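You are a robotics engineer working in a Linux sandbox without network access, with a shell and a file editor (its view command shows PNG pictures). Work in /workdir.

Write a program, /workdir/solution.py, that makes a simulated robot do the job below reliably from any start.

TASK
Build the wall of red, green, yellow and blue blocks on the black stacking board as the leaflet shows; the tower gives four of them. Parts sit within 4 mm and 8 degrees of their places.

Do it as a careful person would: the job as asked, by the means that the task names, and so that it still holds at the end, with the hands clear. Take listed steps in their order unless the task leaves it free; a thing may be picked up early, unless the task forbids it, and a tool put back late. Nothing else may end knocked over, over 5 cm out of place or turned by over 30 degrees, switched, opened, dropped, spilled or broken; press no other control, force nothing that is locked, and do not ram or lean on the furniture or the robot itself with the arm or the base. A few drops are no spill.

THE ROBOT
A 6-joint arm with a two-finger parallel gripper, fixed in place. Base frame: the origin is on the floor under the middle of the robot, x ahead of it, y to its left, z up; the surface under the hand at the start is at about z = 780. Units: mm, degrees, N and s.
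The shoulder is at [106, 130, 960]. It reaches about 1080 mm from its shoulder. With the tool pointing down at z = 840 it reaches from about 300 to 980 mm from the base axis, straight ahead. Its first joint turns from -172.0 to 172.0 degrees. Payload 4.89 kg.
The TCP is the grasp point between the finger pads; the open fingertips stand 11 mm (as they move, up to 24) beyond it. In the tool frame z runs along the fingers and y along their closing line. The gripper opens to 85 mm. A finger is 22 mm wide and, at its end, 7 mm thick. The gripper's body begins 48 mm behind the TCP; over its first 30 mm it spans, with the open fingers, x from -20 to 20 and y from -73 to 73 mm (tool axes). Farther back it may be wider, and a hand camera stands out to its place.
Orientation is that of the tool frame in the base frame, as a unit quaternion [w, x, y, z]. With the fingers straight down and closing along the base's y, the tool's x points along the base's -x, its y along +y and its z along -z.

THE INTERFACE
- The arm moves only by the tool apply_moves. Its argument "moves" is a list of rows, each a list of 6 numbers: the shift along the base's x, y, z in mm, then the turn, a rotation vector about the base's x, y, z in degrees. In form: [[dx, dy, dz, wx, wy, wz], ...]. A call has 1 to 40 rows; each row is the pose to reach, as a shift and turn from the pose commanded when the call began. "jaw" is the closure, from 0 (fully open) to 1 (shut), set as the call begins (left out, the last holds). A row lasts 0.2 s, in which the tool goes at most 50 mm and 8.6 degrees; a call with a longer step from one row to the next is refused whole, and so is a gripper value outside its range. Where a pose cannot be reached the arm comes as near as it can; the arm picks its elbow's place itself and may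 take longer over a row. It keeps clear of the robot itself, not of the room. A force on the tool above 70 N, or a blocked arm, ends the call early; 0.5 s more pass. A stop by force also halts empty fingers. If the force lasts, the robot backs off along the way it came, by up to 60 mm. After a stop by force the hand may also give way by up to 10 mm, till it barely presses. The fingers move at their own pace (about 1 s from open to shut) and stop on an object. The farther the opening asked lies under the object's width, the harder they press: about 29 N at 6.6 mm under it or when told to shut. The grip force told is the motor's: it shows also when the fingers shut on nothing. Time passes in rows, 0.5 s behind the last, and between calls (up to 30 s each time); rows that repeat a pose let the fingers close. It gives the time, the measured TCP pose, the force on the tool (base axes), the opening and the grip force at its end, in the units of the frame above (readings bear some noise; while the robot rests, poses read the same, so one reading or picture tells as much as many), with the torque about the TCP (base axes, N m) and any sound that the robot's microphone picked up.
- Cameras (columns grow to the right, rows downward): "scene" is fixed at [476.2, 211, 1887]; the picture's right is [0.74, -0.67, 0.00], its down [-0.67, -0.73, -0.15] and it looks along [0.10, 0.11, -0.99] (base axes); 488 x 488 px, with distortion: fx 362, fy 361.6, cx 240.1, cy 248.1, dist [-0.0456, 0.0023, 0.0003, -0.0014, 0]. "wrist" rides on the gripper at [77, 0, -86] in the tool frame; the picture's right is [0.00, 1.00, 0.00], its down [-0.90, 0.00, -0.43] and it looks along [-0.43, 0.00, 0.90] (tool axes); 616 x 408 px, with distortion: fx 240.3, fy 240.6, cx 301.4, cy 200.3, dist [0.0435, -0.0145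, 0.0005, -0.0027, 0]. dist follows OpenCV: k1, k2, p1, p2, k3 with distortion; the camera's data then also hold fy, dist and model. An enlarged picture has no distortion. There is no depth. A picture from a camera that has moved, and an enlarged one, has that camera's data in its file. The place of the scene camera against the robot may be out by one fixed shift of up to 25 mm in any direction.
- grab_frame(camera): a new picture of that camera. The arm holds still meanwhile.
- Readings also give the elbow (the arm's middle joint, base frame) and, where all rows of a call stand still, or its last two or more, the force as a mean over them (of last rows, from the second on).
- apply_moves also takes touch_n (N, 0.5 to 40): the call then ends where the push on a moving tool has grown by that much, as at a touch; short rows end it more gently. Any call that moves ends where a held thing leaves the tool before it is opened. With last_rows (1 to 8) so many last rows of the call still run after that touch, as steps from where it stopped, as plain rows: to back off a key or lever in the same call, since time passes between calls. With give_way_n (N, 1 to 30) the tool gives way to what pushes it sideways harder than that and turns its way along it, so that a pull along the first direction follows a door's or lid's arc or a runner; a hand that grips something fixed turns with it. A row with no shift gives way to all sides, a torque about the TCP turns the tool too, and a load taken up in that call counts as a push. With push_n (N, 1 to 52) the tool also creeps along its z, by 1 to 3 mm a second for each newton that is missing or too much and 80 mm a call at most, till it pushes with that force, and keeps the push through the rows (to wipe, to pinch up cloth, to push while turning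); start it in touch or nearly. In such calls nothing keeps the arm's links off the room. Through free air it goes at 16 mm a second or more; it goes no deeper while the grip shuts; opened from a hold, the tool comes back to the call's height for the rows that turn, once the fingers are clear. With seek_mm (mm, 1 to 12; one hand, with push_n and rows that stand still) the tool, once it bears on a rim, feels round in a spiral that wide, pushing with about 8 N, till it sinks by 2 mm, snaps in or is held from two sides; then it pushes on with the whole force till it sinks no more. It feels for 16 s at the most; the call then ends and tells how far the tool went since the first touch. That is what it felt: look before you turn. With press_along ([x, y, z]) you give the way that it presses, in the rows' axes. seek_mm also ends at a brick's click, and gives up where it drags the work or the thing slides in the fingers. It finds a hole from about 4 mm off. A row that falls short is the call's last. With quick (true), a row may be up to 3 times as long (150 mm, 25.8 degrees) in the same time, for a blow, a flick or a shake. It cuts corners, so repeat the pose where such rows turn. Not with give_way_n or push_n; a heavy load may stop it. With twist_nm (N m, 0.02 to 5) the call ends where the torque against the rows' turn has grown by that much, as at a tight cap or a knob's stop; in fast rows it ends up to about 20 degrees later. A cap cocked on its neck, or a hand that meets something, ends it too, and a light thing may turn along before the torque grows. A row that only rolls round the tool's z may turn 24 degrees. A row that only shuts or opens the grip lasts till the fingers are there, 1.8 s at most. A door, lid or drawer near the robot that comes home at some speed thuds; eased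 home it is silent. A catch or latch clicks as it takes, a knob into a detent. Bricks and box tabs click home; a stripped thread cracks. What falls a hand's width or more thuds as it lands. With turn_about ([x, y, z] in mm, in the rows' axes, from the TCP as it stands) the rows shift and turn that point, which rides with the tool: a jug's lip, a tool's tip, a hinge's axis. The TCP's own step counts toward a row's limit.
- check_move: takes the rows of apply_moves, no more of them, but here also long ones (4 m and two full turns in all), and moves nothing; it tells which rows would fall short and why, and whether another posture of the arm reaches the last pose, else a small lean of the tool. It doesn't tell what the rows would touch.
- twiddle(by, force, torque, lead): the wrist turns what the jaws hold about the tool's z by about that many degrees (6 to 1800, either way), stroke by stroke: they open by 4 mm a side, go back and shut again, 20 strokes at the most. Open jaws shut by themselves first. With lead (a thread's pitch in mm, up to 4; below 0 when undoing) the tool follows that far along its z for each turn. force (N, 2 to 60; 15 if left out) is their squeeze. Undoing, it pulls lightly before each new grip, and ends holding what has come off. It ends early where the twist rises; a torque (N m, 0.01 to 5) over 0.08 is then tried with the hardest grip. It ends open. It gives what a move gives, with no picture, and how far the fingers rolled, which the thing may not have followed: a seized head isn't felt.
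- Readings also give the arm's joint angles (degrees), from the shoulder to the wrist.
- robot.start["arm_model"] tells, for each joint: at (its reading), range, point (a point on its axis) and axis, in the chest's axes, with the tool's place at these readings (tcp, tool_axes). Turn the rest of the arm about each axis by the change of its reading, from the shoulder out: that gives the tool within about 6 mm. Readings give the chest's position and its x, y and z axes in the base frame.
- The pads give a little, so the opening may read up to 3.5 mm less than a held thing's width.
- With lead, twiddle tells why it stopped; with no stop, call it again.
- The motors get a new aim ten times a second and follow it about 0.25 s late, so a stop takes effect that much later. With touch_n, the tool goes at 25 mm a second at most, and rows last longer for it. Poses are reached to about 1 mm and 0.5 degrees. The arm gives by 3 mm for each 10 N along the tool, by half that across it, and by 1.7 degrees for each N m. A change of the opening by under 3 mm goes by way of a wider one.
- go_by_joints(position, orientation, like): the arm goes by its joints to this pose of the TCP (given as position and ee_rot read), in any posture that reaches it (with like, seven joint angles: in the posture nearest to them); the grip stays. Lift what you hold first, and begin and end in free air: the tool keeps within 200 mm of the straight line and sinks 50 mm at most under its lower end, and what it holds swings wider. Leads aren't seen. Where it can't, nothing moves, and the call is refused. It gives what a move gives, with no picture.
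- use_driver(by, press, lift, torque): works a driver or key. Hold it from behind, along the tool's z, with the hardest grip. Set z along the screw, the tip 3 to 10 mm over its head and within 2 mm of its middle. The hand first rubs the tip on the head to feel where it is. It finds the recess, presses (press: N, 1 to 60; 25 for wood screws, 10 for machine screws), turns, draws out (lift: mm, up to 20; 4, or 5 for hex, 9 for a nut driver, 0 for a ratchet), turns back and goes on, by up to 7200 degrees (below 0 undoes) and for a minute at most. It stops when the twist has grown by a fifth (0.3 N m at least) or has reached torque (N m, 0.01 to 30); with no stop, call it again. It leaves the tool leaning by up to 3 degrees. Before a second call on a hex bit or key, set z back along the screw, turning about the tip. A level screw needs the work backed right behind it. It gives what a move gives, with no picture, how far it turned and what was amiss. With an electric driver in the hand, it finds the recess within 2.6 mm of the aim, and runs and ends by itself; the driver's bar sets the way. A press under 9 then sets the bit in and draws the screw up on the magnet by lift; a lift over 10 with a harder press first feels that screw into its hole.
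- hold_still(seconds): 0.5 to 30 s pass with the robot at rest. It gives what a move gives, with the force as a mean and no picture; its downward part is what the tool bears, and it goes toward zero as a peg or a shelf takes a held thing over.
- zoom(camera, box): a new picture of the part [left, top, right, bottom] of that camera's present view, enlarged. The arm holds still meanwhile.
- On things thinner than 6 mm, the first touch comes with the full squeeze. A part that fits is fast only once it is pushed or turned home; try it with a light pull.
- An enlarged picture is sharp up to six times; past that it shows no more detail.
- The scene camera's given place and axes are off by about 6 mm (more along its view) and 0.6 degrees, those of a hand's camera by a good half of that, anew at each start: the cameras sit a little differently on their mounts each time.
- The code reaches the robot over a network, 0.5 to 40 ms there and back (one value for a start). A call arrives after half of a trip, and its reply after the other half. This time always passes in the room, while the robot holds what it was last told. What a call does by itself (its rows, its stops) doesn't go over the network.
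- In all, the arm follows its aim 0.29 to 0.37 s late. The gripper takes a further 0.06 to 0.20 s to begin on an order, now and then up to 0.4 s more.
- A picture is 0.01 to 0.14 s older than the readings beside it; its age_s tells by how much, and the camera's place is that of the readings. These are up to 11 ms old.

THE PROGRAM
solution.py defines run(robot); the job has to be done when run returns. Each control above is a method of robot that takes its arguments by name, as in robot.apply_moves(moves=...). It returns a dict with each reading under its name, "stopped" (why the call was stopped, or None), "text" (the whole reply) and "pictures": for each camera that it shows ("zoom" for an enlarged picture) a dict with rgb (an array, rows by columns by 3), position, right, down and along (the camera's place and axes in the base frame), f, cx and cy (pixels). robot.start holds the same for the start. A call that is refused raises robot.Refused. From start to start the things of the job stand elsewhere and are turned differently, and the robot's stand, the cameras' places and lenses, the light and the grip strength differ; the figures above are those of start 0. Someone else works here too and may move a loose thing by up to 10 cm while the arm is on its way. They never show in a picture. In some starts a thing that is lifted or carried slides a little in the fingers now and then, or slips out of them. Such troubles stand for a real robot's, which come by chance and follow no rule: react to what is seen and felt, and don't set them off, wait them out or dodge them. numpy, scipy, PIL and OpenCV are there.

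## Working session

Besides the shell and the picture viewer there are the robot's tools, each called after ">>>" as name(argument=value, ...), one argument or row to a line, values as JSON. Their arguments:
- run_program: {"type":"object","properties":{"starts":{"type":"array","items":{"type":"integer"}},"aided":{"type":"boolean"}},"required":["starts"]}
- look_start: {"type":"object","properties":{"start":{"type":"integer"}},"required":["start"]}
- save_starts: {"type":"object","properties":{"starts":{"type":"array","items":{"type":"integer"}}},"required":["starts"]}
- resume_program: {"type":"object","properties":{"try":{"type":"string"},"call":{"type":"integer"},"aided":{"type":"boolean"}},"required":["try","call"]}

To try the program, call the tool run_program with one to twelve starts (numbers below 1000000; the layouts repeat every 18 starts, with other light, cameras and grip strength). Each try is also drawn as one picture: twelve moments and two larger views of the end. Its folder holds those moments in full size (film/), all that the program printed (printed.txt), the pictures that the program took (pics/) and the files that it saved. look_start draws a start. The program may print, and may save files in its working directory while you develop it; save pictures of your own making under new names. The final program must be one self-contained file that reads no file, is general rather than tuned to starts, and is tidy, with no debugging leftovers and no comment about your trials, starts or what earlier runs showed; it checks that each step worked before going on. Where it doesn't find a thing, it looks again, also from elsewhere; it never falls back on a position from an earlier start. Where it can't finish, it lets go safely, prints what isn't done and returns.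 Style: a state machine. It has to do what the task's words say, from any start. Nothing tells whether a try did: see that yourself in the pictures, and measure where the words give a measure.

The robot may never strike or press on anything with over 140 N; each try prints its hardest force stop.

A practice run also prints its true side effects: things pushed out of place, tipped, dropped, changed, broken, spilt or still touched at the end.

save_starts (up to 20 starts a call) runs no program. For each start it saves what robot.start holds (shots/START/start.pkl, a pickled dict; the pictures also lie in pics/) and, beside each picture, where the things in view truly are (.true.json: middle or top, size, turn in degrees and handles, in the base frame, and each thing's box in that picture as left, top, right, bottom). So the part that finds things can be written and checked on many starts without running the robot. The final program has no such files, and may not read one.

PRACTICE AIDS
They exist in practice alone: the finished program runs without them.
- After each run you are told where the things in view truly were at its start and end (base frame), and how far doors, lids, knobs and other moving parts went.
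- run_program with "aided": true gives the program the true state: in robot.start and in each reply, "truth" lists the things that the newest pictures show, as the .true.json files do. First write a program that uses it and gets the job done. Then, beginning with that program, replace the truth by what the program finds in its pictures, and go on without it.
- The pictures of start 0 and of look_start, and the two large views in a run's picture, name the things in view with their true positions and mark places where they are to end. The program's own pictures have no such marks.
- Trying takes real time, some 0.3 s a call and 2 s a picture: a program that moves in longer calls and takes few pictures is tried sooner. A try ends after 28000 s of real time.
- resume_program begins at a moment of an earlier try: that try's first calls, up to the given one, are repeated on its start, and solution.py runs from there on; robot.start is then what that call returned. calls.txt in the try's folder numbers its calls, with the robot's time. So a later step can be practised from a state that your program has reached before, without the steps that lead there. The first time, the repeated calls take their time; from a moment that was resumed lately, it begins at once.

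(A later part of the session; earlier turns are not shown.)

```bash
cd /workdir && cat src/b_vision.py
```

```text
# ---------------------------------------------------------------------------- pictures

def ramp(value, middle, width):
    return np.clip((value - middle) / width + 0.5, 0, 1)


def camera_axes(picture):
    return Rotation.from_matrix(np.column_stack([picture[a] for a in ("right", "down", "along")])).as_matrix()


def read_pose(reading):
    w, x, y, z = reading["ee_rot"]
    return Pose(reading["position"], Rotation.from_quat([x, y, z, w]).as_matrix())


class Camera:
    """The hand camera: its mount on the tool and its white balance."""
    TABLE_COLOUR = np.array([160, 138, 114]) / 255

    def __init__(self, start):
        picture = start["pictures"]["wrist"]
        self.given_mount = read_pose(start).inverse() @ Pose(picture["position"], camera_axes(picture))
        self.mount = self.given_mount
        self.gains = np.full(3, 1 / 255)

    def balance(self, pictures):
        """Set the gains so that the table, which fills most of these pictures, gets its usual colour."""
        rgb = np.vstack([p["rgb"][:len(p["rgb"]) // 2].reshape(-1, 3) for p in pictures]) + 1.0
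        warm = (rgb[:, 0] > 1.12 * rgb[:, 2]) & (rgb[:, 0] > rgb[:, 1]) & (rgb[:, 0] < 2 * rgb[:, 2])
        self.gains = self.TABLE_COLOUR / np.median(rgb[warm] if warm.mean() > 0.1 else rgb, axis=0)

    def balanced(self, raw):
        """A picture in the usual colours. Red clips first on wood, so there it is restored from the green."""
        rgb = (raw * self.gains).astype(np.float32)
        rgb[..., 0] = np.maximum(rgb[..., 0], 1.17 * rgb[..., 1] * (raw[..., 0] > 248))
        return rgb


class View:
    """A picture of the hand camera, with the place that it was taken from."""

    def __init__(self, camera, picture, reading, held=None):
        self.camera = camera
        self.tool = Pose(reading["position"], camera_axes(picture) @ camera.given_mount.R.T)
        self.gripper = gripper_boxes(self.tool, reading["gripper_width"])
        if held:
            self.gripper.append(Box(self.tool @ held, CUBE + 4))
        self.rgb = camera.balanced(picture["rgb"])
        self.burnt_out = picture["rgb"][..., :2].min(-1) > 248
        self.height, self.width = self.rgb.shape[:2]
        self.focal = np.array([picture["f"], picture.get("fy", picture["f"])])
        self.centre = np.array([picture["cx"], picture["cy"]])
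        self.dist = np.array(picture.get("dist", np.zeros(5)), float)
        self.colours = self.classify()
        self.brightness = np.log(self.rgb[..., 0] + 0.08)
        self.coarse_rays = self.rays(np.stack(np.meshgrid(np.arange(1, self.width, 3.0),
                                                          np.arange(1, self.height, 3.0)), -1))
        self.behind_gripper = self.covered(self.gripper, 2.0)

    @property
    def pose(self):
        return self.tool @ self.camera.mount

    def classify(self):
        """For each block colour a map of how surely (0 to 1) a pixel has it."""
        hue, saturation, value = cv2.split(cv2.cvtColor(cv2.GaussianBlur(self.rgb, (0, 0), 0.7), cv2.COLOR_RGB2HSV))
        chroma = saturation * value

        def hues(low, high, blend):
            return ramp(-np.abs(wrap(hue - (low + high) / 2)), (low - high) / 2, blend) * ramp(chroma, 0.035, 0.02)

        return {
            "red": hues(-25, 15, 4) * ramp(saturation, 0.34, 0.1),
            "orange": hues(16, 28, 3) * ramp(saturation, 0.58, 0.1) * ramp(value, 0.3, 0.1),
            "yellow": hues(32, 68, 3) * ramp(saturation, np.interp(hue, (36, 39, 46), (0.84, 0.62, 0.42)), 0.1),
            "green": hues(68, 145, 8) * ramp(saturation, 0.14, 0.06),
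            "blue": hues(214, 262, 8) * np.maximum(ramp(chroma, 0.075, 0.03), ramp(saturation, 0.42, 0.1)),
            "white": ramp(-saturation, -0.31, 0.06) * ramp(value, 0.2, 0.1),
        }

    def project(self, points, pose=None):
        """The pixels of points; far outside the picture for those that are out of sight."""
        local = (pose or self.pose).local(points)
        xy = local[..., :2] / np.maximum(local[..., 2:], 1e-3)
        x, y = xy[..., 0], xy[..., 1]
        k1, k2, p1, p2, k3 = self.dist
        r2 = np.minimum(x * x + y * y, 3.0)
        bend = np.stack([2 * p1 * x * y + p2 * (r2 + 2 * x * x), p1 * (r2 + 2 * y * y) + 2 * p2 * x * y], -1)
        xy = xy * (1 + r2 * (k1 + r2 * (k2 + r2 * k3)))[..., None] + bend * (r2 < 3.0)[..., None]
        return np.clip(xy * self.focal + self.centre, -1e4, 1e4)

    def rays(self, pixels):
        """The directions of pixels in the camera's axes."""
        normal = (np.asarray(pixels, float) - self.centre) / self.focal
        xy = cv2.undistortPoints(normal.reshape(-1, 1, 2), np.eye(3), self.dist).reshape(normal.shape)
        return np.concatenate([xy, np.ones_like(xy[..., :1])], -1)

    def point_at(self, pixel, z):
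        """The point at height z that a pixel shows."""
        ray = self.pose.R @ self.rays(pixel)
        return self.pose.p + ray * (z - self.pose.p[2]) / min(ray[2], -1e-3)

    def scale(self, points):
        """Pixels per mm at these points."""
        return self.focal[0] / np.maximum(self.pose.local(points)[..., 2], 50)

    def inside(self, pixels, border=2):
        return ((pixels > border) & (pixels < np.array([self.width, self.height]) - 1 - border)).all(-1)

    def sees(self, points, screens=()):
        """Whether points are in the picture, and behind neither the gripper nor one of the screens."""
        seen = self.inside(self.project(points))
        for box in (*self.gripper, *screens):
            seen &= ~box.hides(self.pose.p, points, 1.5)
        return seen

    def covered(self, boxes, margin):
        """The mask of the pixels that look at one of the boxes."""
        far = self.pose.world(self.coarse_rays * 3000)
        mask = np.zeros(far.shape[:2], np.uint8)
        for box in boxes:
            mask |= box.hides(self.pose.p, far, margin)
        return np.kron(mask, np.ones((3, 3), np.uint8))[np.ix_(
            np.minimum(np.arange(self.height), 3 * len(mask) - 1),
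            np.minimum(np.arange(self.width), 3 * mask.shape[1] - 1))].astype(np.float32)

    @staticmethod
    def sample(image, pixels):
        """The image's values at a two-dimensional array of pixels."""
        return cv2.remap(image, pixels.astype(np.float32), None, cv2.INTER_LINEAR, borderMode=cv2.BORDER_REPLICATE)


# ---------------------------------------------------------------------------- finding patterns

def match_pattern(views, feature, pattern, centre, radius, yaws, step):
    """Slide and turn a pattern over the table till it agrees best with a feature of the views.

    The pattern maps levels of the feature to the points that have them; their z are heights in the base frame.
    Returns the correlation, the place and the yaw.
    """
    points = np.vstack(list(pattern.values()))
    sizes = np.array([len(part) for part in pattern.values()])
    kinds, levels = np.repeat(np.arange(len(sizes)), sizes), np.array(list(pattern), np.float32)[:, None, None]
    rim = int(np.hypot(points[:, 0], points[:, 1]).max() / step) + 2
    n = 2 * int(radius / step) + 1
    axis = step * (np.arange(n + 2 * rim) - (n // 2 + rim))
    x, y = np.meshgrid(centre[0] + axis, centre[1] + axis, indexing="ij")
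    layers = {z: np.zeros((3, *x.shape), np.float32) for z in set(points[:, 2])}
    for view in views:
        image = feature(view)
        for z, layer in layers.items():
            pixels = view.project(np.stack([x, y, np.full_like(x, z)], -1))
            seen = view.inside(pixels) & (view.sample(view.behind_gripper, pixels) < 0.01)
            value = view.sample(image, pixels)
            layer += np.stack([seen, seen * value, seen * value ** 2])
    best = (-1.0, np.array(centre[:2], float), 0.0)
    for yaw in yaws:
        cells = np.rint(points @ turn(0, 0, yaw).T / step).astype(int) + rim
        sums = np.zeros((len(sizes), 3, n, n), np.float32)
        for kind, (i, j, _), z in zip(kinds, cells, points[:, 2]):
            sums[kind] += layers[z][:, i:i + n, j:j + n]
        counts, (count, total, squares) = sums[:, 0], sums.sum(0) + 1e-3
        centred = levels - (levels * counts).sum(0) / count
        spreads = ((centred ** 2 * counts).sum(0) + 1e-3) * (np.maximum(squares - total ** 2 / count, 0) + 1e-4 * count)
        in_sight = np.minimum(1, (counts / sizes[:, None, None]).min(0) / 0.6)
        score = in_sight * (centred * sums[:, 1]).sum(0) / np.sqrt(spreads)
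        i, j = np.unravel_index(score.argmax(), score.shape)
        if score[i, j] > best[0]:
            best = (float(score[i, j]), np.array([x[i + rim, 0], y[0, j + rim]]), float(yaw))
    return best


def find_pattern(views, feature, pattern, centre, radius, yaws, step, least):
    """A coarse and then a fine search; returns the level pose at the centre's height, or None."""
    _, place, yaw = match_pattern(views, feature, pattern, centre, radius, yaws, step)
    fine_yaws = yaw + (yaws[1] - yaws[0]) * np.linspace(-1, 1, 9)
    score, place, yaw = match_pattern(views, feature, pattern, place, 2 * step, fine_yaws, step / 4)
    return level_pose([*place, centre[2]], yaw) if score > least else None


def outline(length, width, z, spacing):
    """Points round a level rectangle."""
    xs = np.linspace(-length / 2, length / 2, int(length / spacing) + 2)
    ys = np.linspace(-width / 2, width / 2, int(width / spacing) + 2)
    return np.array([(x, y, z) for x in xs for y in ys if x in xs[[0, -1]] or y in ys[[0, -1]]])


def find_leaflet(views, centre, facing):
    """The pose of the middle of the leaflet's foot, or None."""
    cell = LEAFLET_SIZE[0] / len(LEAFLET_PRINT[0])
    slope = turn(-LEAFLET_LEAN, 0, 0) @ UP
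    pattern = {level: [((column + 0.5) * cell - LEAFLET_SIZE[0] / 2, 0, TABLE_Z) + (row + 0.5) * cell * slope
                       for row, line in enumerate(LEAFLET_PRINT[::-1])
                       for column, found in enumerate(line) if found == mark] for level, mark in enumerate("#.")}

    def paper(view):
        return cv2.GaussianBlur(np.log(view.rgb.min(-1) + 0.1), (0, 0), 1.5)

    return find_pattern(views, paper, pattern, (*centre[:2], TABLE_Z), 600, facing + np.arange(-80, 81, 5.0), 12.0, 0.5)


def find_board(views, centre, radius):
    """The rough pose of the middle of the board's top, or None."""
    z = TABLE_Z + BOARD_SIZE[2]
    stripe = [(x, STRIPE_Y, z) for x in np.linspace(-100, 100, 30)]
    black = [(x, y, z) for x in np.linspace(-105, 105, 15) for y in (-25, 0, 25, 39) if y < 30 or abs(x) > 50]
    pattern = {0.0: black, 0.5: outline(250, 110, z, 20), 1.0: stripe}
    return find_pattern(views, lambda view: view.rgb.min(-1), pattern, (*centre[:2], z), radius,
                        np.arange(0, 360, 3.0), 3.0, 0.65)


def find_tray(views, centre, radius):
    """The pose of the middle of the tray's foot, or None."""
    length, width, z = TRAY_SIZE + TABLE_Z * UP
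    wood = np.vstack([outline(length - TRAY_WALL, width - TRAY_WALL, z, 16), outline(length - 70, width - 70, z, 30)])
    pattern = {0.0: outline(length + 10, width + 10, z, 16), 1.0: wood}
    return find_pattern(views, lambda view: np.clip(view.rgb[..., 0] - view.rgb[..., 2], 0.16, 0.3), pattern,
                        (*centre[:2], TABLE_Z), radius, np.arange(0, 180, 3.0), 4.0, 0.5)


# ---------------------------------------------------------------------------- fitting edges

Edges = namedtuple("Edges", "points tangents outward feature")
Fit = namedtuple("Fit", "pose mount quality samples")


def straight_edge(middle, half, outward, feature, count):
    """Samples on the edge from middle - half to middle + half, across which a feature drops going outward."""
    points = middle + np.linspace(-1, 1, count)[:, None] * half
    return Edges(points, np.tile(unit(np.array(half, float)), (count, 1)), np.tile(outward, (count, 1)), feature)


def cube_edges(colour):
    """The model of a cube: the edges of its outline as seen from an eye, with their rounding."""
    def edges(view, eye):
        found = []
        for along, a, b in np.eye(3)[[[0, 1, 2], [1, 2, 0], [2, 0, 1]]]:
            for sign_a, sign_b in itertools.product((-1, 1), repeat=2):
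                axis = (sign_a * a + sign_b * b) * (CUBE / 2 - CUBE_ROUNDING)
                sight = eye - axis - along * (eye @ along)
                cosine = min(1.0, CUBE_ROUNDING / np.linalg.norm(sight))
                for way in (-1, 1):
                    normal = cosine * unit(sight) + way * np.sqrt(1 - cosine ** 2) * np.cross(along, unit(sight))
                    if sign_a * (normal @ a) >= 0 and sign_b * (normal @ b) >= 0:
                        found.append(straight_edge(axis + CUBE_ROUNDING * normal, along * (CUBE / 2 - 3.5),
                                                   normal, view.colours[colour], 12))
        return found
    return edges


def board_edges(view, eye):
    """The model of the board: its stripe, and those edges of its top whose side is turned away."""
    found, dark = [], -view.brightness
    for across, along in ((0, 1), (1, 0)):
        for sign in (-1, 1):
            outward, tangent = sign * np.eye(3)[across], np.eye(3)[along]
            found.append(straight_edge(np.array([0, STRIPE_Y, 0]) + outward * STRIPE_SIZE[across] / 2,
                                       tangent * (STRIPE_SIZE[along] / 2 - 2.5), outward, view.brightness,
                                       (30, 5)[along]))
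            if eye @ outward < BOARD_SIZE[across] / 2:
                found.append(straight_edge(outward * BOARD_SIZE[across] / 2, tangent * (BOARD_SIZE[along] / 2 - 5),
                                           outward, dark, (24, 16)[along]))
    return found


def find_steps(view, feature, pixels, normals, reach):
    """Search along the normals for the drop of a feature; returns how far out it is and whether there is one."""
    offsets = np.arange(-reach - 3, reach + 3.1, 0.5)
    profile = view.sample(feature, pixels[:, None] + offsets[:, None] * normals[:, None])
    drop = sum(profile[:, 6 - k:-6 - k] - profile[:, 6 + k:profile.shape[1] - 6 + k] for k in (2, 4, 6)) / 3
    best = (drop * (1 - 0.3 * (offsets[6:-6] / reach) ** 2)).argmax(1)
    out = offsets[6:-6][best]
    window = np.linspace(-2.5, 2.5, 11)
    for _ in range(2):
        rgb = view.sample(view.rgb, pixels[:, None] + (out[:, None] + window)[..., None] * normals[:, None])
        contrast = rgb[:, 0] - rgb[:, -1]
        share = np.einsum("nkc,nc->nk", rgb - rgb[:, -1:], contrast) / ((contrast ** 2).sum(1)[:, None] + 1e-6)
        out = out + np.clip(0.5 * share.clip(0, 1).sum(1) - 2.75, -1.5, 1.5)
    return out, drop[np.arange(len(best)), best] > 0.3


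def fit_edges(views, model, pose, freedom, reach, screens=(), mount_freedom=(0,) * 6, held=False):
    """Move a model from a pose till its edges lie on those in the views.

    freedom tells how far it may plausibly shift and turn along each of its own axes, mount_freedom the same
    for the camera's mount, and reach how far off the edges may be at first. The quality of the fit is the
    share of the edge samples in sight that were found where they belong.
    """
    mount = views[0].camera.mount
    sigma = np.array([*freedom, *mount_freedom], float)
    basis = np.diag(sigma)[sigma > 0]
    state = np.zeros(len(basis))

    def placed(values):
        change = values @ basis
        return pose.nudged(change[:6]), mount.nudged(change[6:])

    def measure(view, distance):
        now, eye = placed(state)[0], view.tool @ placed(state)[1]
        for edges in model(view, now.local(eye.p)):
            points = now.world(edges.points)
            pixels = view.project(points, eye)
            seen = view.inside(pixels, 6) & (held | view.sees(points, screens))
            if not seen.any():
                continue
            normals = unit(view.project(now.world(edges.points + edges.tangents), eye) - pixels + 1e-9) @ [[0, 1], [-1, 0]]
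            outward = view.project(now.world(edges.points + edges.outward), eye) - pixels
            normals *= np.sign((normals * outward).sum(1))[:, None]
            scale = view.scale(points[seen]).mean()
            out, found = find_steps(view, edges.feature, pixels[seen], normals[seen], max(2, round(distance * scale)))
            yield edges.points[seen], pixels[seen] + out[:, None] * normals[seen], normals[seen], found, \
                np.full(len(out), max(0.8, 0.35 * scale))

    def misfit(values):
        now, now_mount = placed(values)
        return np.concatenate([((view.project(now.world(points), view.tool @ now_mount) - targets) * normals).sum(1) / tol
                               for view, (points, targets, normals, _, tol) in samples])

    for distance in (reach, reach / 2, reach / 4, 1.0):
        samples = [(view, list(measure(view, distance))) for view in views]
        samples = [(view, [np.concatenate(part) for part in zip(*parts)]) for view, parts in samples if parts]
        if not samples:
            return Fit(pose, mount, 0.0, 0)
        usable = np.concatenate([parts[3] for _, parts in samples])
        for softness in (max(1.0, distance), max(1.0, distance / 2), 1.0, 1.0):
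            errors = misfit(state)
            slopes = np.column_stack([(misfit(state + step) - errors) / 1e-3 for step in 1e-3 * np.eye(len(state))])
            weighted = slopes.T * usable / (1 + (errors / softness) ** 2)
            state = state - np.linalg.solve(weighted @ slopes + np.eye(len(state)), weighted @ errors + state)
    return Fit(*placed(state), float((usable & (np.abs(misfit(state)) < 1.5)).mean()), len(usable))
```

```bash
cd /workdir && cat src/c_scene.py
```

```text
# ---------------------------------------------------------------------------- finding blocks

class Block:
    """A cube on the table. The colour is None for one that is only known to bear another."""

    def __init__(self, colour, pose):
        self.colour, self.pose = colour, pose
        self.measured_in, self.measured_from = None, np.inf

    @property
    def box(self):
        return Box(self.pose, CUBE)

    def overlaps(self, other):
        return apart(self.pose.p, other.pose.p) < CUBE - 8 and abs(self.pose.p[2] - other.pose.p[2]) < CUBE - 12

    def rests_on(self, other):
        return apart(self.pose.p, other.pose.p) < CUBE and 20 < self.pose.p[2] - other.pose.p[2] < CUBE + 12


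class Evidence:
    """What the pixels of a view say for (+1) or against (-1) a block of a colour; 0 where something may hide it."""
    GRID = np.array(list(itertools.product(np.linspace(-14, 14, 5), repeat=2)))
    FACES = np.vstack([np.insert(GRID, 0, CUBE / 2, 1), np.insert(GRID, 1, CUBE / 2, 1), np.insert(GRID, 2, CUBE / 2, 1)])

    def __init__(self, view, screens):
        self.view, self.maps = view, {}
        self.open = 1 - view.behind_gripper
        coloured = np.max([view.colours[colour] for colour in (*WALL_COLOURS, "orange")], axis=0)
        self.blockless = ~view.burnt_out * (1 - cv2.dilate(coloured, np.ones((3, 3))))
        for box in screens:
            self.blank(self.blockless, box)

    def blank(self, image, box):
        pixels = self.view.project(box.corners())
        if self.view.inside(pixels, -400).all():
            cv2.fillConvexPoly(image, cv2.convexHull(np.rint(pixels).astype(np.int32)), 0)

    def explain(self, block):
        """Set aside the pixels that a known block fills."""
        self.blank(self.open, Box(block.pose, CUBE + 3))
        self.maps = {}

    def of(self, colour, blur=0):
        """A map with two layers: the evidence, and how much the pixel says either way."""
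        if (colour, blur) not in self.maps:
            has = self.view.colours[colour]
            says = self.open * (has - np.minimum(self.blockless, 1 - has))
            self.maps[colour, blur] = cv2.blur(np.dstack([says, np.abs(says)]), (2 * blur + 1,) * 2)
        return self.maps[colour, blur]

    def patches(self, colour):
        """The middles of the unexplained patches of a colour that are large enough to be part of a block."""
        _, _, stats, middles = cv2.connectedComponentsWithStats((self.of(colour)[..., 0] > 0.3).astype(np.uint8))
        for area, middle in sorted(zip(stats[1:, cv2.CC_STAT_AREA], map(tuple, middles[1:])), reverse=True):
            if area > 25 and area > 0.3 * (CUBE * self.view.scale(self.view.point_at(middle, TABLE_Z + CUBE))) ** 2:
                yield middle

    def weigh(self, colour, centres, yaws):
        """For upright cubes, sums over the pixels that they would fill: of the two layers, and of the pixels."""
        view = self.view
        if not view.inside(view.project(centres), -40).any():
            return np.zeros((3, len(centres)))
        axes = Rotation.from_euler("z", np.reshape(yaws, (-1, 1)), degrees=True).as_matrix()
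        eye = np.einsum("ni,nij->nj", view.pose.p - centres, axes)
        pixels = view.project(centres[:, None] + (self.FACES * np.sign(eye)[:, None]) @ axes.transpose(0, 2, 1))
        scale = view.focal[0] / np.linalg.norm(eye, axis=1, keepdims=True)
        faces = np.maximum(np.abs(eye) - CUBE / 2, 0) * CUBE ** 2 * scale ** 3 / view.focal[0]
        area = np.repeat(faces / len(self.GRID), len(self.GRID), axis=1) * view.inside(pixels)
        layers = view.sample(self.of(colour, int(round(3.5 * np.median(scale)))), pixels)
        return np.vstack([np.einsum("nk,nkl->ln", area, layers), area.sum(1)])


def support(evidences, colour, pose):
    """How far (-1 to 1) the views speak for a block of this colour at this pose; near 0 if it would be hidden."""
    gain, telling, area = sum(evidence.weigh(colour, pose.p[None], pose.yaw) for evidence in evidences)[:, 0]
    return gain / (max(telling, 0.3 * area) + 30)


class Scene:
    """What is known of the things on the table."""
    CLOSE = 300.0

    def __init__(self):
        self.board = self.tray = self.leaflet = None
        self.blocks = []

    def leaflet_boxes(self):
        if self.leaflet is None:
            return []
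        face, (width, height) = self.leaflet @ Pose((0, 0, 0), turn(-LEAFLET_LEAN, 0, 0)), LEAFLET_SIZE
        return [Box.spanning(face, (-width / 2 - 8, -8, -8), (width / 2 + 8, LEAFLET_DEPTH, height + 8))]

    def tray_boxes(self):
        if self.tray is None:
            return []
        x, y, z = TRAY_SIZE / (2, 2, 1)
        return [Box.spanning(self.tray, corner * np.array([side, side, 1]), (side * x, side * y, z))
                for corner in ((x - TRAY_WALL, -y, 0), (-x, y - TRAY_WALL, 0)) for side in (-1, 1)]

    def obstacles(self, *without):
        board = [Box(self.board.shifted(-BOARD_SIZE[2] / 2 * UP), BOARD_SIZE)] if self.board else []
        return board + self.tray_boxes() + self.leaflet_boxes() + [b.box for b in self.blocks if b not in without]

    def in_tray(self, points):
        if self.tray is None:
            return np.zeros(np.shape(points)[:-1], bool)
        return (np.abs(self.tray.local(points)[..., :2]) < TRAY_SIZE[:2] / 2).all(-1)

    def on_board(self, points):
        return (np.abs(self.board.local(points)[..., :2]) < BOARD_SIZE[:2] / 2).all(-1)

    def floor(self, points):
        """The height of what a lowest block at these places stands on."""
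        in_line = (np.abs(self.board.local(points)[..., :2]) < (1.5 * POCKET_PITCH + 5, 5)).all(-1)
        return TABLE_Z + TRAY_FLOOR * self.in_tray(points) + BOARD_SIZE[2] * self.on_board(points) - POCKET_DEPTH * in_line

    def level(self, block):
        return int(round((block.pose.p[2] - CUBE / 2 - self.floor(block.pose.p)) / CUBE))

    def uncovered(self, block):
        return not any(other.rests_on(block) for other in self.blocks)

    def slot_pose(self, slot):
        return self.board @ Pose((slot.x, 0, CUBE * (slot.row + 0.5) - POCKET_DEPTH))

    def may_stand(self, colour, place, level):
        if colour not in WALL_COLOURS:
            return level == 0 and self.in_tray(place)
        foot = np.array([place[0], place[1], TABLE_Z + 1])
        return (apart(place, (0, 0)) < 1080 and apart(place, self.board.p) < 700
                and all(box.distance(point) > 0 for box in self.leaflet_boxes() for point in (place, foot)))

    def best_cube(self, evidences, colour, place, level):
        """The block near a place and at a level that explains most, and how much that is."""
        yaw = 0.0
        for offsets, turns in ((range(-18, 19, 6), range(0, 90, 18)), (range(-4, 5, 2), range(-12, 13, 6))):
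            tries = np.array(list(itertools.product(offsets, offsets, [0], turns))) + (*place, yaw)
            tries[:, 2] = self.floor(tries[:, :3]) + CUBE * (level + 0.5)
            gains = sum(evidence.weigh(colour, tries[:, :3], tries[:, 3])[0] for evidence in evidences)
            *place, yaw = tries[gains.argmax()]
        return Block(colour, level_pose(place, yaw)), gains.max()

    def block_at(self, evidences, colour, view, pixel, centre, radius):
        """The block that explains a patch of colour round a pixel, or None.

        One that would stand on nothing known must show a clear outline.
        """
        places = {level: view.point_at(pixel, TABLE_Z + CUBE * (level + 0.6)) for level in range(5)}
        places = {level: place for level, place in places.items() if self.may_stand(colour, place, level)}
        if not any(apart(place, centre) < radius for place in places.values()):
            return None
        cubes = [self.best_cube(evidences, colour, place, level) for level, place in places.items()]
        most, best, found = max(gain for _, gain in cubes), 0.0, None
        for block, gain in cubes:
            share = support(evidences, colour, block.pose) if gain > 0.7 * most else 0.0
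            if share < 0.2 or any(block.overlaps(other) for other in self.blocks if other.colour):
                continue
            fit = self.measure(block, [evidence.view for evidence in evidences])
            borne = self.level(block) == 0 or any(block.rests_on(other) for other in self.blocks)
            score = gain / most + fit.quality + 0.1 * borne
            if score > best and (block.measured_in or borne and share > 0.4):
                best, found = score, block
        return found

    def add(self, block):
        """Note a block, and that others must bear it if it is up high."""
        self.blocks = [other for other in self.blocks if not block.overlaps(other)] + [block]
        if self.level(block) > 0 and not any(block.rests_on(other) for other in self.blocks):
            self.add(Block(None, block.pose.shifted(-CUBE * UP)))

    def forget(self, block):
        """Drop a block that isn't there, with those that were only thought to bear it."""
        self.blocks.remove(block)
        for other in [other for other in self.blocks if not other.colour and block.rests_on(other)]:
            self.forget(other)

    def measure(self, block, views):
        """Refine a block's pose by its edges, unless it has been measured better before; returns the fit."""
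        others = [other for other in self.blocks if other is block or other.overlaps(block)]
        fit = fit_edges(views, cube_edges(block.colour), block.pose, (6, 6, 0, 0, 0, 10), 6, self.obstacles(*others))
        distance = min(np.linalg.norm(view.pose.p - block.pose.p) for view in views)
        if fit.quality > 0.65 and fit.samples >= 30:
            if distance < max(self.CLOSE, block.measured_from) or apart(fit.pose.p, block.pose.p) > 4:
                block.pose, block.measured_in, block.measured_from = fit.pose, views[-1], distance
        return fit

    def still_there(self, block, evidences):
        if support(evidences, block.colour, block.pose) < -0.4:
            return False
        views = [evidence.view for evidence in evidences]
        fit = self.measure(block, views)
        close = np.linalg.norm(views[-1].pose.p - block.pose.p) < self.CLOSE
        return fit.quality > 0.5 or fit.samples < 36 or not close

    @staticmethod
    def account_for(blocks, evidences):
        """Set aside the pixels of these blocks, from the top down; those without a colour get the one they show."""
        for block in sorted(blocks, key=lambda block: (not block.colour, -block.pose.p[2])):
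            block.colour = block.colour or next((c for c in WALL_COLOURS if support(evidences, c, block.pose) > 0.4), None)
            for evidence in evidences if block.colour else ():
                evidence.explain(block)

    def update(self, views, centre, radius):
        """Check the known blocks near a place against the views, and add those that are new."""
        evidences = [Evidence(view, self.tray_boxes()) for view in views]
        for block in sorted(self.blocks, key=lambda block: -block.pose.p[2]):
            if block.colour and apart(block.pose.p, centre) < radius and not self.still_there(block, evidences):
                self.forget(block)
        self.account_for(self.blocks, evidences)
        for colour, evidence in itertools.product(("blue", "red", "green", "yellow", "orange", "white"), evidences):
            tried, pixels = set(), evidence.patches(colour)
            while pixel := next((pixel for pixel in pixels if pixel not in tried), None):
                tried.add(pixel)
                if block := self.block_at(evidences, colour, evidence.view, pixel, centre, radius):
                    self.add(block)
                    self.account_for(self.blocks[self.blocks.index(block):], evidences)
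                    pixels = evidence.patches(colour)
```

```bash
cd /workdir && cat src/d_arm.py
```

```text
# ---------------------------------------------------------------------------- the arm

class Interrupted(Exception):
    """A move in free air was stopped or fell short."""


class Arm:
    """The robot's controls in terms of poses, and what the arm can reach."""
    ROW_MM, ROW_DEGREES = 32.0, 5.5

    def __init__(self, robot):
        self.robot, self.reading = robot, robot.start
        self.aim = self.pose
        self.camera = Camera(robot.start)
        model = robot.start["arm_model"]
        points, axes, tcp = np.array(model["point"]), np.array(model["axis"]), np.array(model["tcp"])
        self.shoulder = robot.start["chest position"] + points[0]
        self.side_offset = (tcp - points[0]) @ axes[1]
        self.length = sum(np.linalg.norm(np.cross(points[b] - points[a], axes[1])) for a, b in ((1, 3), (3, 4)))
        self.wrist_length = abs((tcp - points[5]) @ axes[5])
        self.hand_length = abs((tcp - points[5]) @ axes[6])

    @property
    def pose(self):
        return read_pose(self.reading)

    @property
    def opening(self):
        return self.reading["gripper_width"]

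    @property
    def force(self):
        return np.array(self.reading["contact_force"])

    def azimuth(self, point):
        return float(np.degrees(np.arctan2(point[1] - self.shoulder[1], point[0] - self.shoulder[0])))

    def around(self, azimuth, radius, z):
        return np.array([*(self.shoulder + turn(0, 0, azimuth) @ (radius, 0, 0))[:2], z])

    def posture(self, tool):
        """For a pose of the tool: how far the arm is stretched (1 is straight), the first joint and the last."""
        wrist = tool.world((0, 0, -self.hand_length))
        swing = self.azimuth(wrist) - np.degrees(np.arcsin(self.side_offset / apart(wrist, self.shoulder)))
        plane = turn(0, 0, swing)
        forearm_end = wrist - self.wrist_length * unit(np.cross(tool.R[:, 2], plane[:, 1]))
        ahead, _, high = (forearm_end - self.shoulder) @ plane
        return np.hypot(ahead, high) / self.length, swing, wrap(swing - Pose(tool.p, tool.R @ POINTING_DOWN).yaw)

    def reaches(self, tool):
        stretch, _, roll = self.posture(tool)
        return stretch < 0.99 and abs(roll) < 160

    def within_reach(self, tool):
        """The pose, pulled in towards the robot as far as is needed."""
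        while self.posture(tool)[0] > 0.98:
            tool = tool.shifted(turn(0, 0, self.azimuth(tool.p)) @ (-4, 0, 0))
        return tool

    def line(self, start, goal):
        """Rows' poses from start to goal that begin and end gently and turn the last joint the way that it can go."""
        headings = [swing - roll for _, swing, roll in map(self.posture, (start, goal))]
        first, last = turn(0, 0, -headings[0]) @ start.R, turn(0, 0, -headings[1]) @ goal.R
        tilt = rotation_vector(last @ first.T)
        rows = max(np.linalg.norm(goal.p - start.p) / self.ROW_MM,
                   (abs(headings[1] - headings[0]) + np.linalg.norm(tilt)) / self.ROW_DEGREES)
        shares = np.linspace(0, 1, int(rows) + 3)[1:]
        return [Pose(start.p + t * (goal.p - start.p), turn(0, 0, np.interp(t, (0, 1), headings)) @ turn(*t * tilt) @ first)
                for t in shares ** 2 * (3 - 2 * shares)]

    def follow(self, poses, **options):
        """One call with these poses as its rows; returns whether it ran to its end."""
        rows = [[*(pose.p - self.aim.p), *rotation_vector(pose.R @ self.aim.R.T)] for pose in poses]
        self.reading = self.robot.apply_moves(moves=np.round(rows, 3).tolist(), **options)
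        miss = poses[-1].inverse() @ self.pose
        arrived = not self.reading["stopped"] and np.linalg.norm(miss.p) < 8
        self.aim = poses[-1].nudged(0.3 * np.array([*miss.p, *rotation_vector(miss.R)])) if arrived else self.pose
        return arrived

    def move(self, *goals):
        """Go through free air by way of these poses."""
        poses = [pose for start, goal in zip((self.aim, *goals), goals) for pose in self.line(start, goal)]
        poses.append(goals[-1])
        while poses:
            count = next((i for i, pose in enumerate(poses[:40]) if angle_between(pose, self.aim) > 160), 40)
            if not self.follow(poses[:count]):
                raise Interrupted(self.reading["stopped"] or "the arm fell short")
            poses = poses[count:]

    def feel(self, goal, step, force):
        """Go slowly to a pose; returns whether something was touched on the way."""
        shares = np.linspace(0, 1, int(np.linalg.norm(goal.p - self.aim.p) / step) + 2)[1:]
        poses = [Pose(self.aim.p + t * (goal.p - self.aim.p), goal.R) for t in shares]
        return not self.follow(poses + [goal], touch_n=force)

    def seek(self, width, force):
        """Feel round in a spiral till the held thing sinks into its hole, and push it home."""
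        self.follow([self.aim] * 3, seek_mm=width, push_n=force, press_along=[0, 0, -1])
        self.aim = self.pose

    def set_opening(self, opening):
        self.follow([self.aim], jaw=float(np.interp(opening, (0, 34.4, 51.3, 64.4, 85), (1, 0.6, 0.4, 0.25, 0))))

    def picture(self):
        return self.robot.grab_frame(camera="wrist")["pictures"]["wrist"]

    def close_up(self, box):
        """An enlarged picture of a box."""
        whole = self.robot.start["pictures"]["wrist"]
        local = (self.pose @ self.camera.mount).local(box.corners())
        pixels = local[:, :2] / local[:, 2:] * whole["f"] + (whole["cx"], whole["cy"])
        frame = np.clip([pixels.min(0), pixels.max(0)], 0, whole["rgb"].shape[1::-1])
        return self.robot.zoom(camera="wrist", box=frame.astype(int).ravel().tolist())["pictures"]["zoom"]

    def look(self):
        return View(self.camera, self.picture(), self.reading)


# ---------------------------------------------------------------------------- planning

Grip = namedtuple("Grip", "tool hover cost")


class Planner:
    """Chooses grips, viewpoints and routes that keep the hand clear of the known things."""
    OPENING = 52.0
    GATE, HOVER = 36.0, 90.0
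    TRAVEL_Z = TABLE_Z + 115

    def __init__(self, arm, scene):
        self.arm, self.scene = arm, scene
        origin, lens = Pose((0, 0, 0)), arm.camera.given_mount.p
        rear = [Box.spanning(origin, (30, -28, lens[2] - 35), (lens[0] + 24, 28, lens[2] + 12)),
                Box.spanning(origin, (-45, -45, -arm.hand_length - 50), (45, 45, -130))]
        self.hands = {opening: np.vstack([box.surface(7) for box in gripper_boxes(origin, opening)[1:]]
                                         + [box.surface(15) for box in gripper_boxes(origin, opening)[:1] + rear])
                      for opening in (CUBE, self.OPENING, 85.0)}

    def clearance(self, tools, obstacles, openings, held=None):
        """The least distance from the hand, and a block held at a pose in the tool, to the obstacles."""
        shape = np.vstack([self.hands[opening] for opening in openings] + ([Box(held, CUBE).surface(7)] if held else []))
        least = 60.0
        for tool in tools:
            points = tool.world(shape)
            low, high = points.min(0) - least, points.max(0) + least
            least = min(least, points[:, 2].min() - TABLE_Z)
            for box in obstacles:
                corners = box.corners()
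                if (corners.max(0) > low).all() and (corners.min(0) < high).all():
                    least = min(least, box.distance(points).min())
        return least

    def hover_over(self, tool):
        return self.arm.within_reach(tool.shifted(self.HOVER * UP))

    def grips(self, block):
        """The ways to grip a block, the best first: with room round the fingers, upright, deep and in sight."""
        obstacles, found = self.scene.obstacles(block), []
        top = block.pose.world([(x, y, CUBE / 2) for x in (-16, 0, 16) for y in (-16, 0, 16)])
        for yaw, lean, depth in itertools.product(block.pose.yaw + np.arange(0, 360, 90), (0, -10, 10, -20, 20, -30),
                                                  (23.5, 16.0, 11.5)):
            tool = tool_pose(block.pose.p + (CUBE - depth) / 2 * UP, yaw, lean)
            overlap = (depth / 2 - 11 * np.sin(np.radians(abs(lean)))) / np.cos(np.radians(lean))
            tool = tool @ Pose((0, 0, overlap - fingertip(CUBE)))
            gate = tool.shifted(self.GATE * UP)
            if not self.arm.reaches(gate) or depth - 22 * np.sin(np.radians(abs(lean))) < 4:
                continue
            stretch, _, roll = self.arm.posture(gate)
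            cost = 0.4 * abs(lean) + 0.04 * abs(roll) + 0.7 * (23.5 - depth) + 300 * max(0, stretch - 0.965)
            if found and cost > min(grip.cost for grip in found) + 25:
                continue
            hover = self.hover_over(tool)
            room = self.clearance((tool, tool.shifted(self.GATE / 2 * UP), gate, hover), obstacles, (CUBE, self.OPENING))
            eye = (hover @ self.arm.camera.mount).p
            hidden = np.any([box.hides(eye, top, 2.0) for box in obstacles], axis=0).mean()
            if room > 0.5:
                found.append(Grip(tool, hover, cost + 4 * max(0, 8 - room) + 30 * hidden))
        return sorted(found, key=lambda grip: grip.cost)

    def setting(self, place, held):
        """The tool's pose that brings a held block to a place with the jaws across it, or None if there is no room."""
        found = []
        for half_turn in (0, 180):
            tool = place @ Pose((0, 0, 0), turn(0, 0, half_turn)) @ held.inverse()
            room = self.clearance((tool, self.hover_over(tool)), self.scene.obstacles(), (CUBE, self.OPENING))
            if self.arm.reaches(tool.shifted(self.GATE * UP)) and room > 0:
                turning = abs(self.arm.posture(tool)[2] - self.arm.posture(self.arm.aim)[2])
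                found.append((turning, half_turn, tool))
        return min(found)[2] if found else None

    def raised_clear(self, tool):
        """A viewpoint, raised and pulled in till the arm can take it with room to spare."""
        while self.clearance([tool := self.arm.within_reach(tool)], self.scene.obstacles(), [self.OPENING]) < 25:
            tool = tool.shifted(10 * UP)
        return tool

    def route(self, goal, held=None):
        """Poses that lead to a goal: up, across at the lowest height that clears everything, and down."""
        start, obstacles = self.arm.aim, self.scene.obstacles()
        opening = min(self.hands, key=lambda opening: abs(opening - self.arm.opening))
        if apart(start.p, goal.p) < 15 and angle_between(start, goal) < 10:
            return [goal]
        for height in np.arange(self.TRAVEL_Z, TABLE_Z + 380, 15):
            up, over = (self.arm.within_reach(pose.shifted((height - pose.p[2]) * UP)) if pose.p[2] < height else pose
                        for pose in (start, goal))
            if self.clearance(self.arm.line(up, over), obstacles, [opening], held) > 16:
                break
        return [up] * (up is not start) + [over] * (over is not goal) + [goal]

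    def free_spot(self):
        """The pose for a block on the table in front of the board, as far from other things as may be."""
        board = self.scene.board
        towards_robot = level_pose([*board.p[:2], TABLE_Z + CUBE / 2], self.arm.azimuth(board.p))
        spots = towards_robot.world([(x, y, 0) for x in range(-220, -59, 20) for y in range(-200, 201, 25)])
        room = np.min([box.distance(spots) for box in self.scene.obstacles()], axis=0)
        room[[apart(spot, self.arm.shoulder) < 380 for spot in spots]] = 0
        spot = spots[(np.minimum(room, 85) - 0.02 * np.linalg.norm(spots - board.p, axis=1)).argmax()]
        return level_pose(spot, self.arm.azimuth(spot))
```

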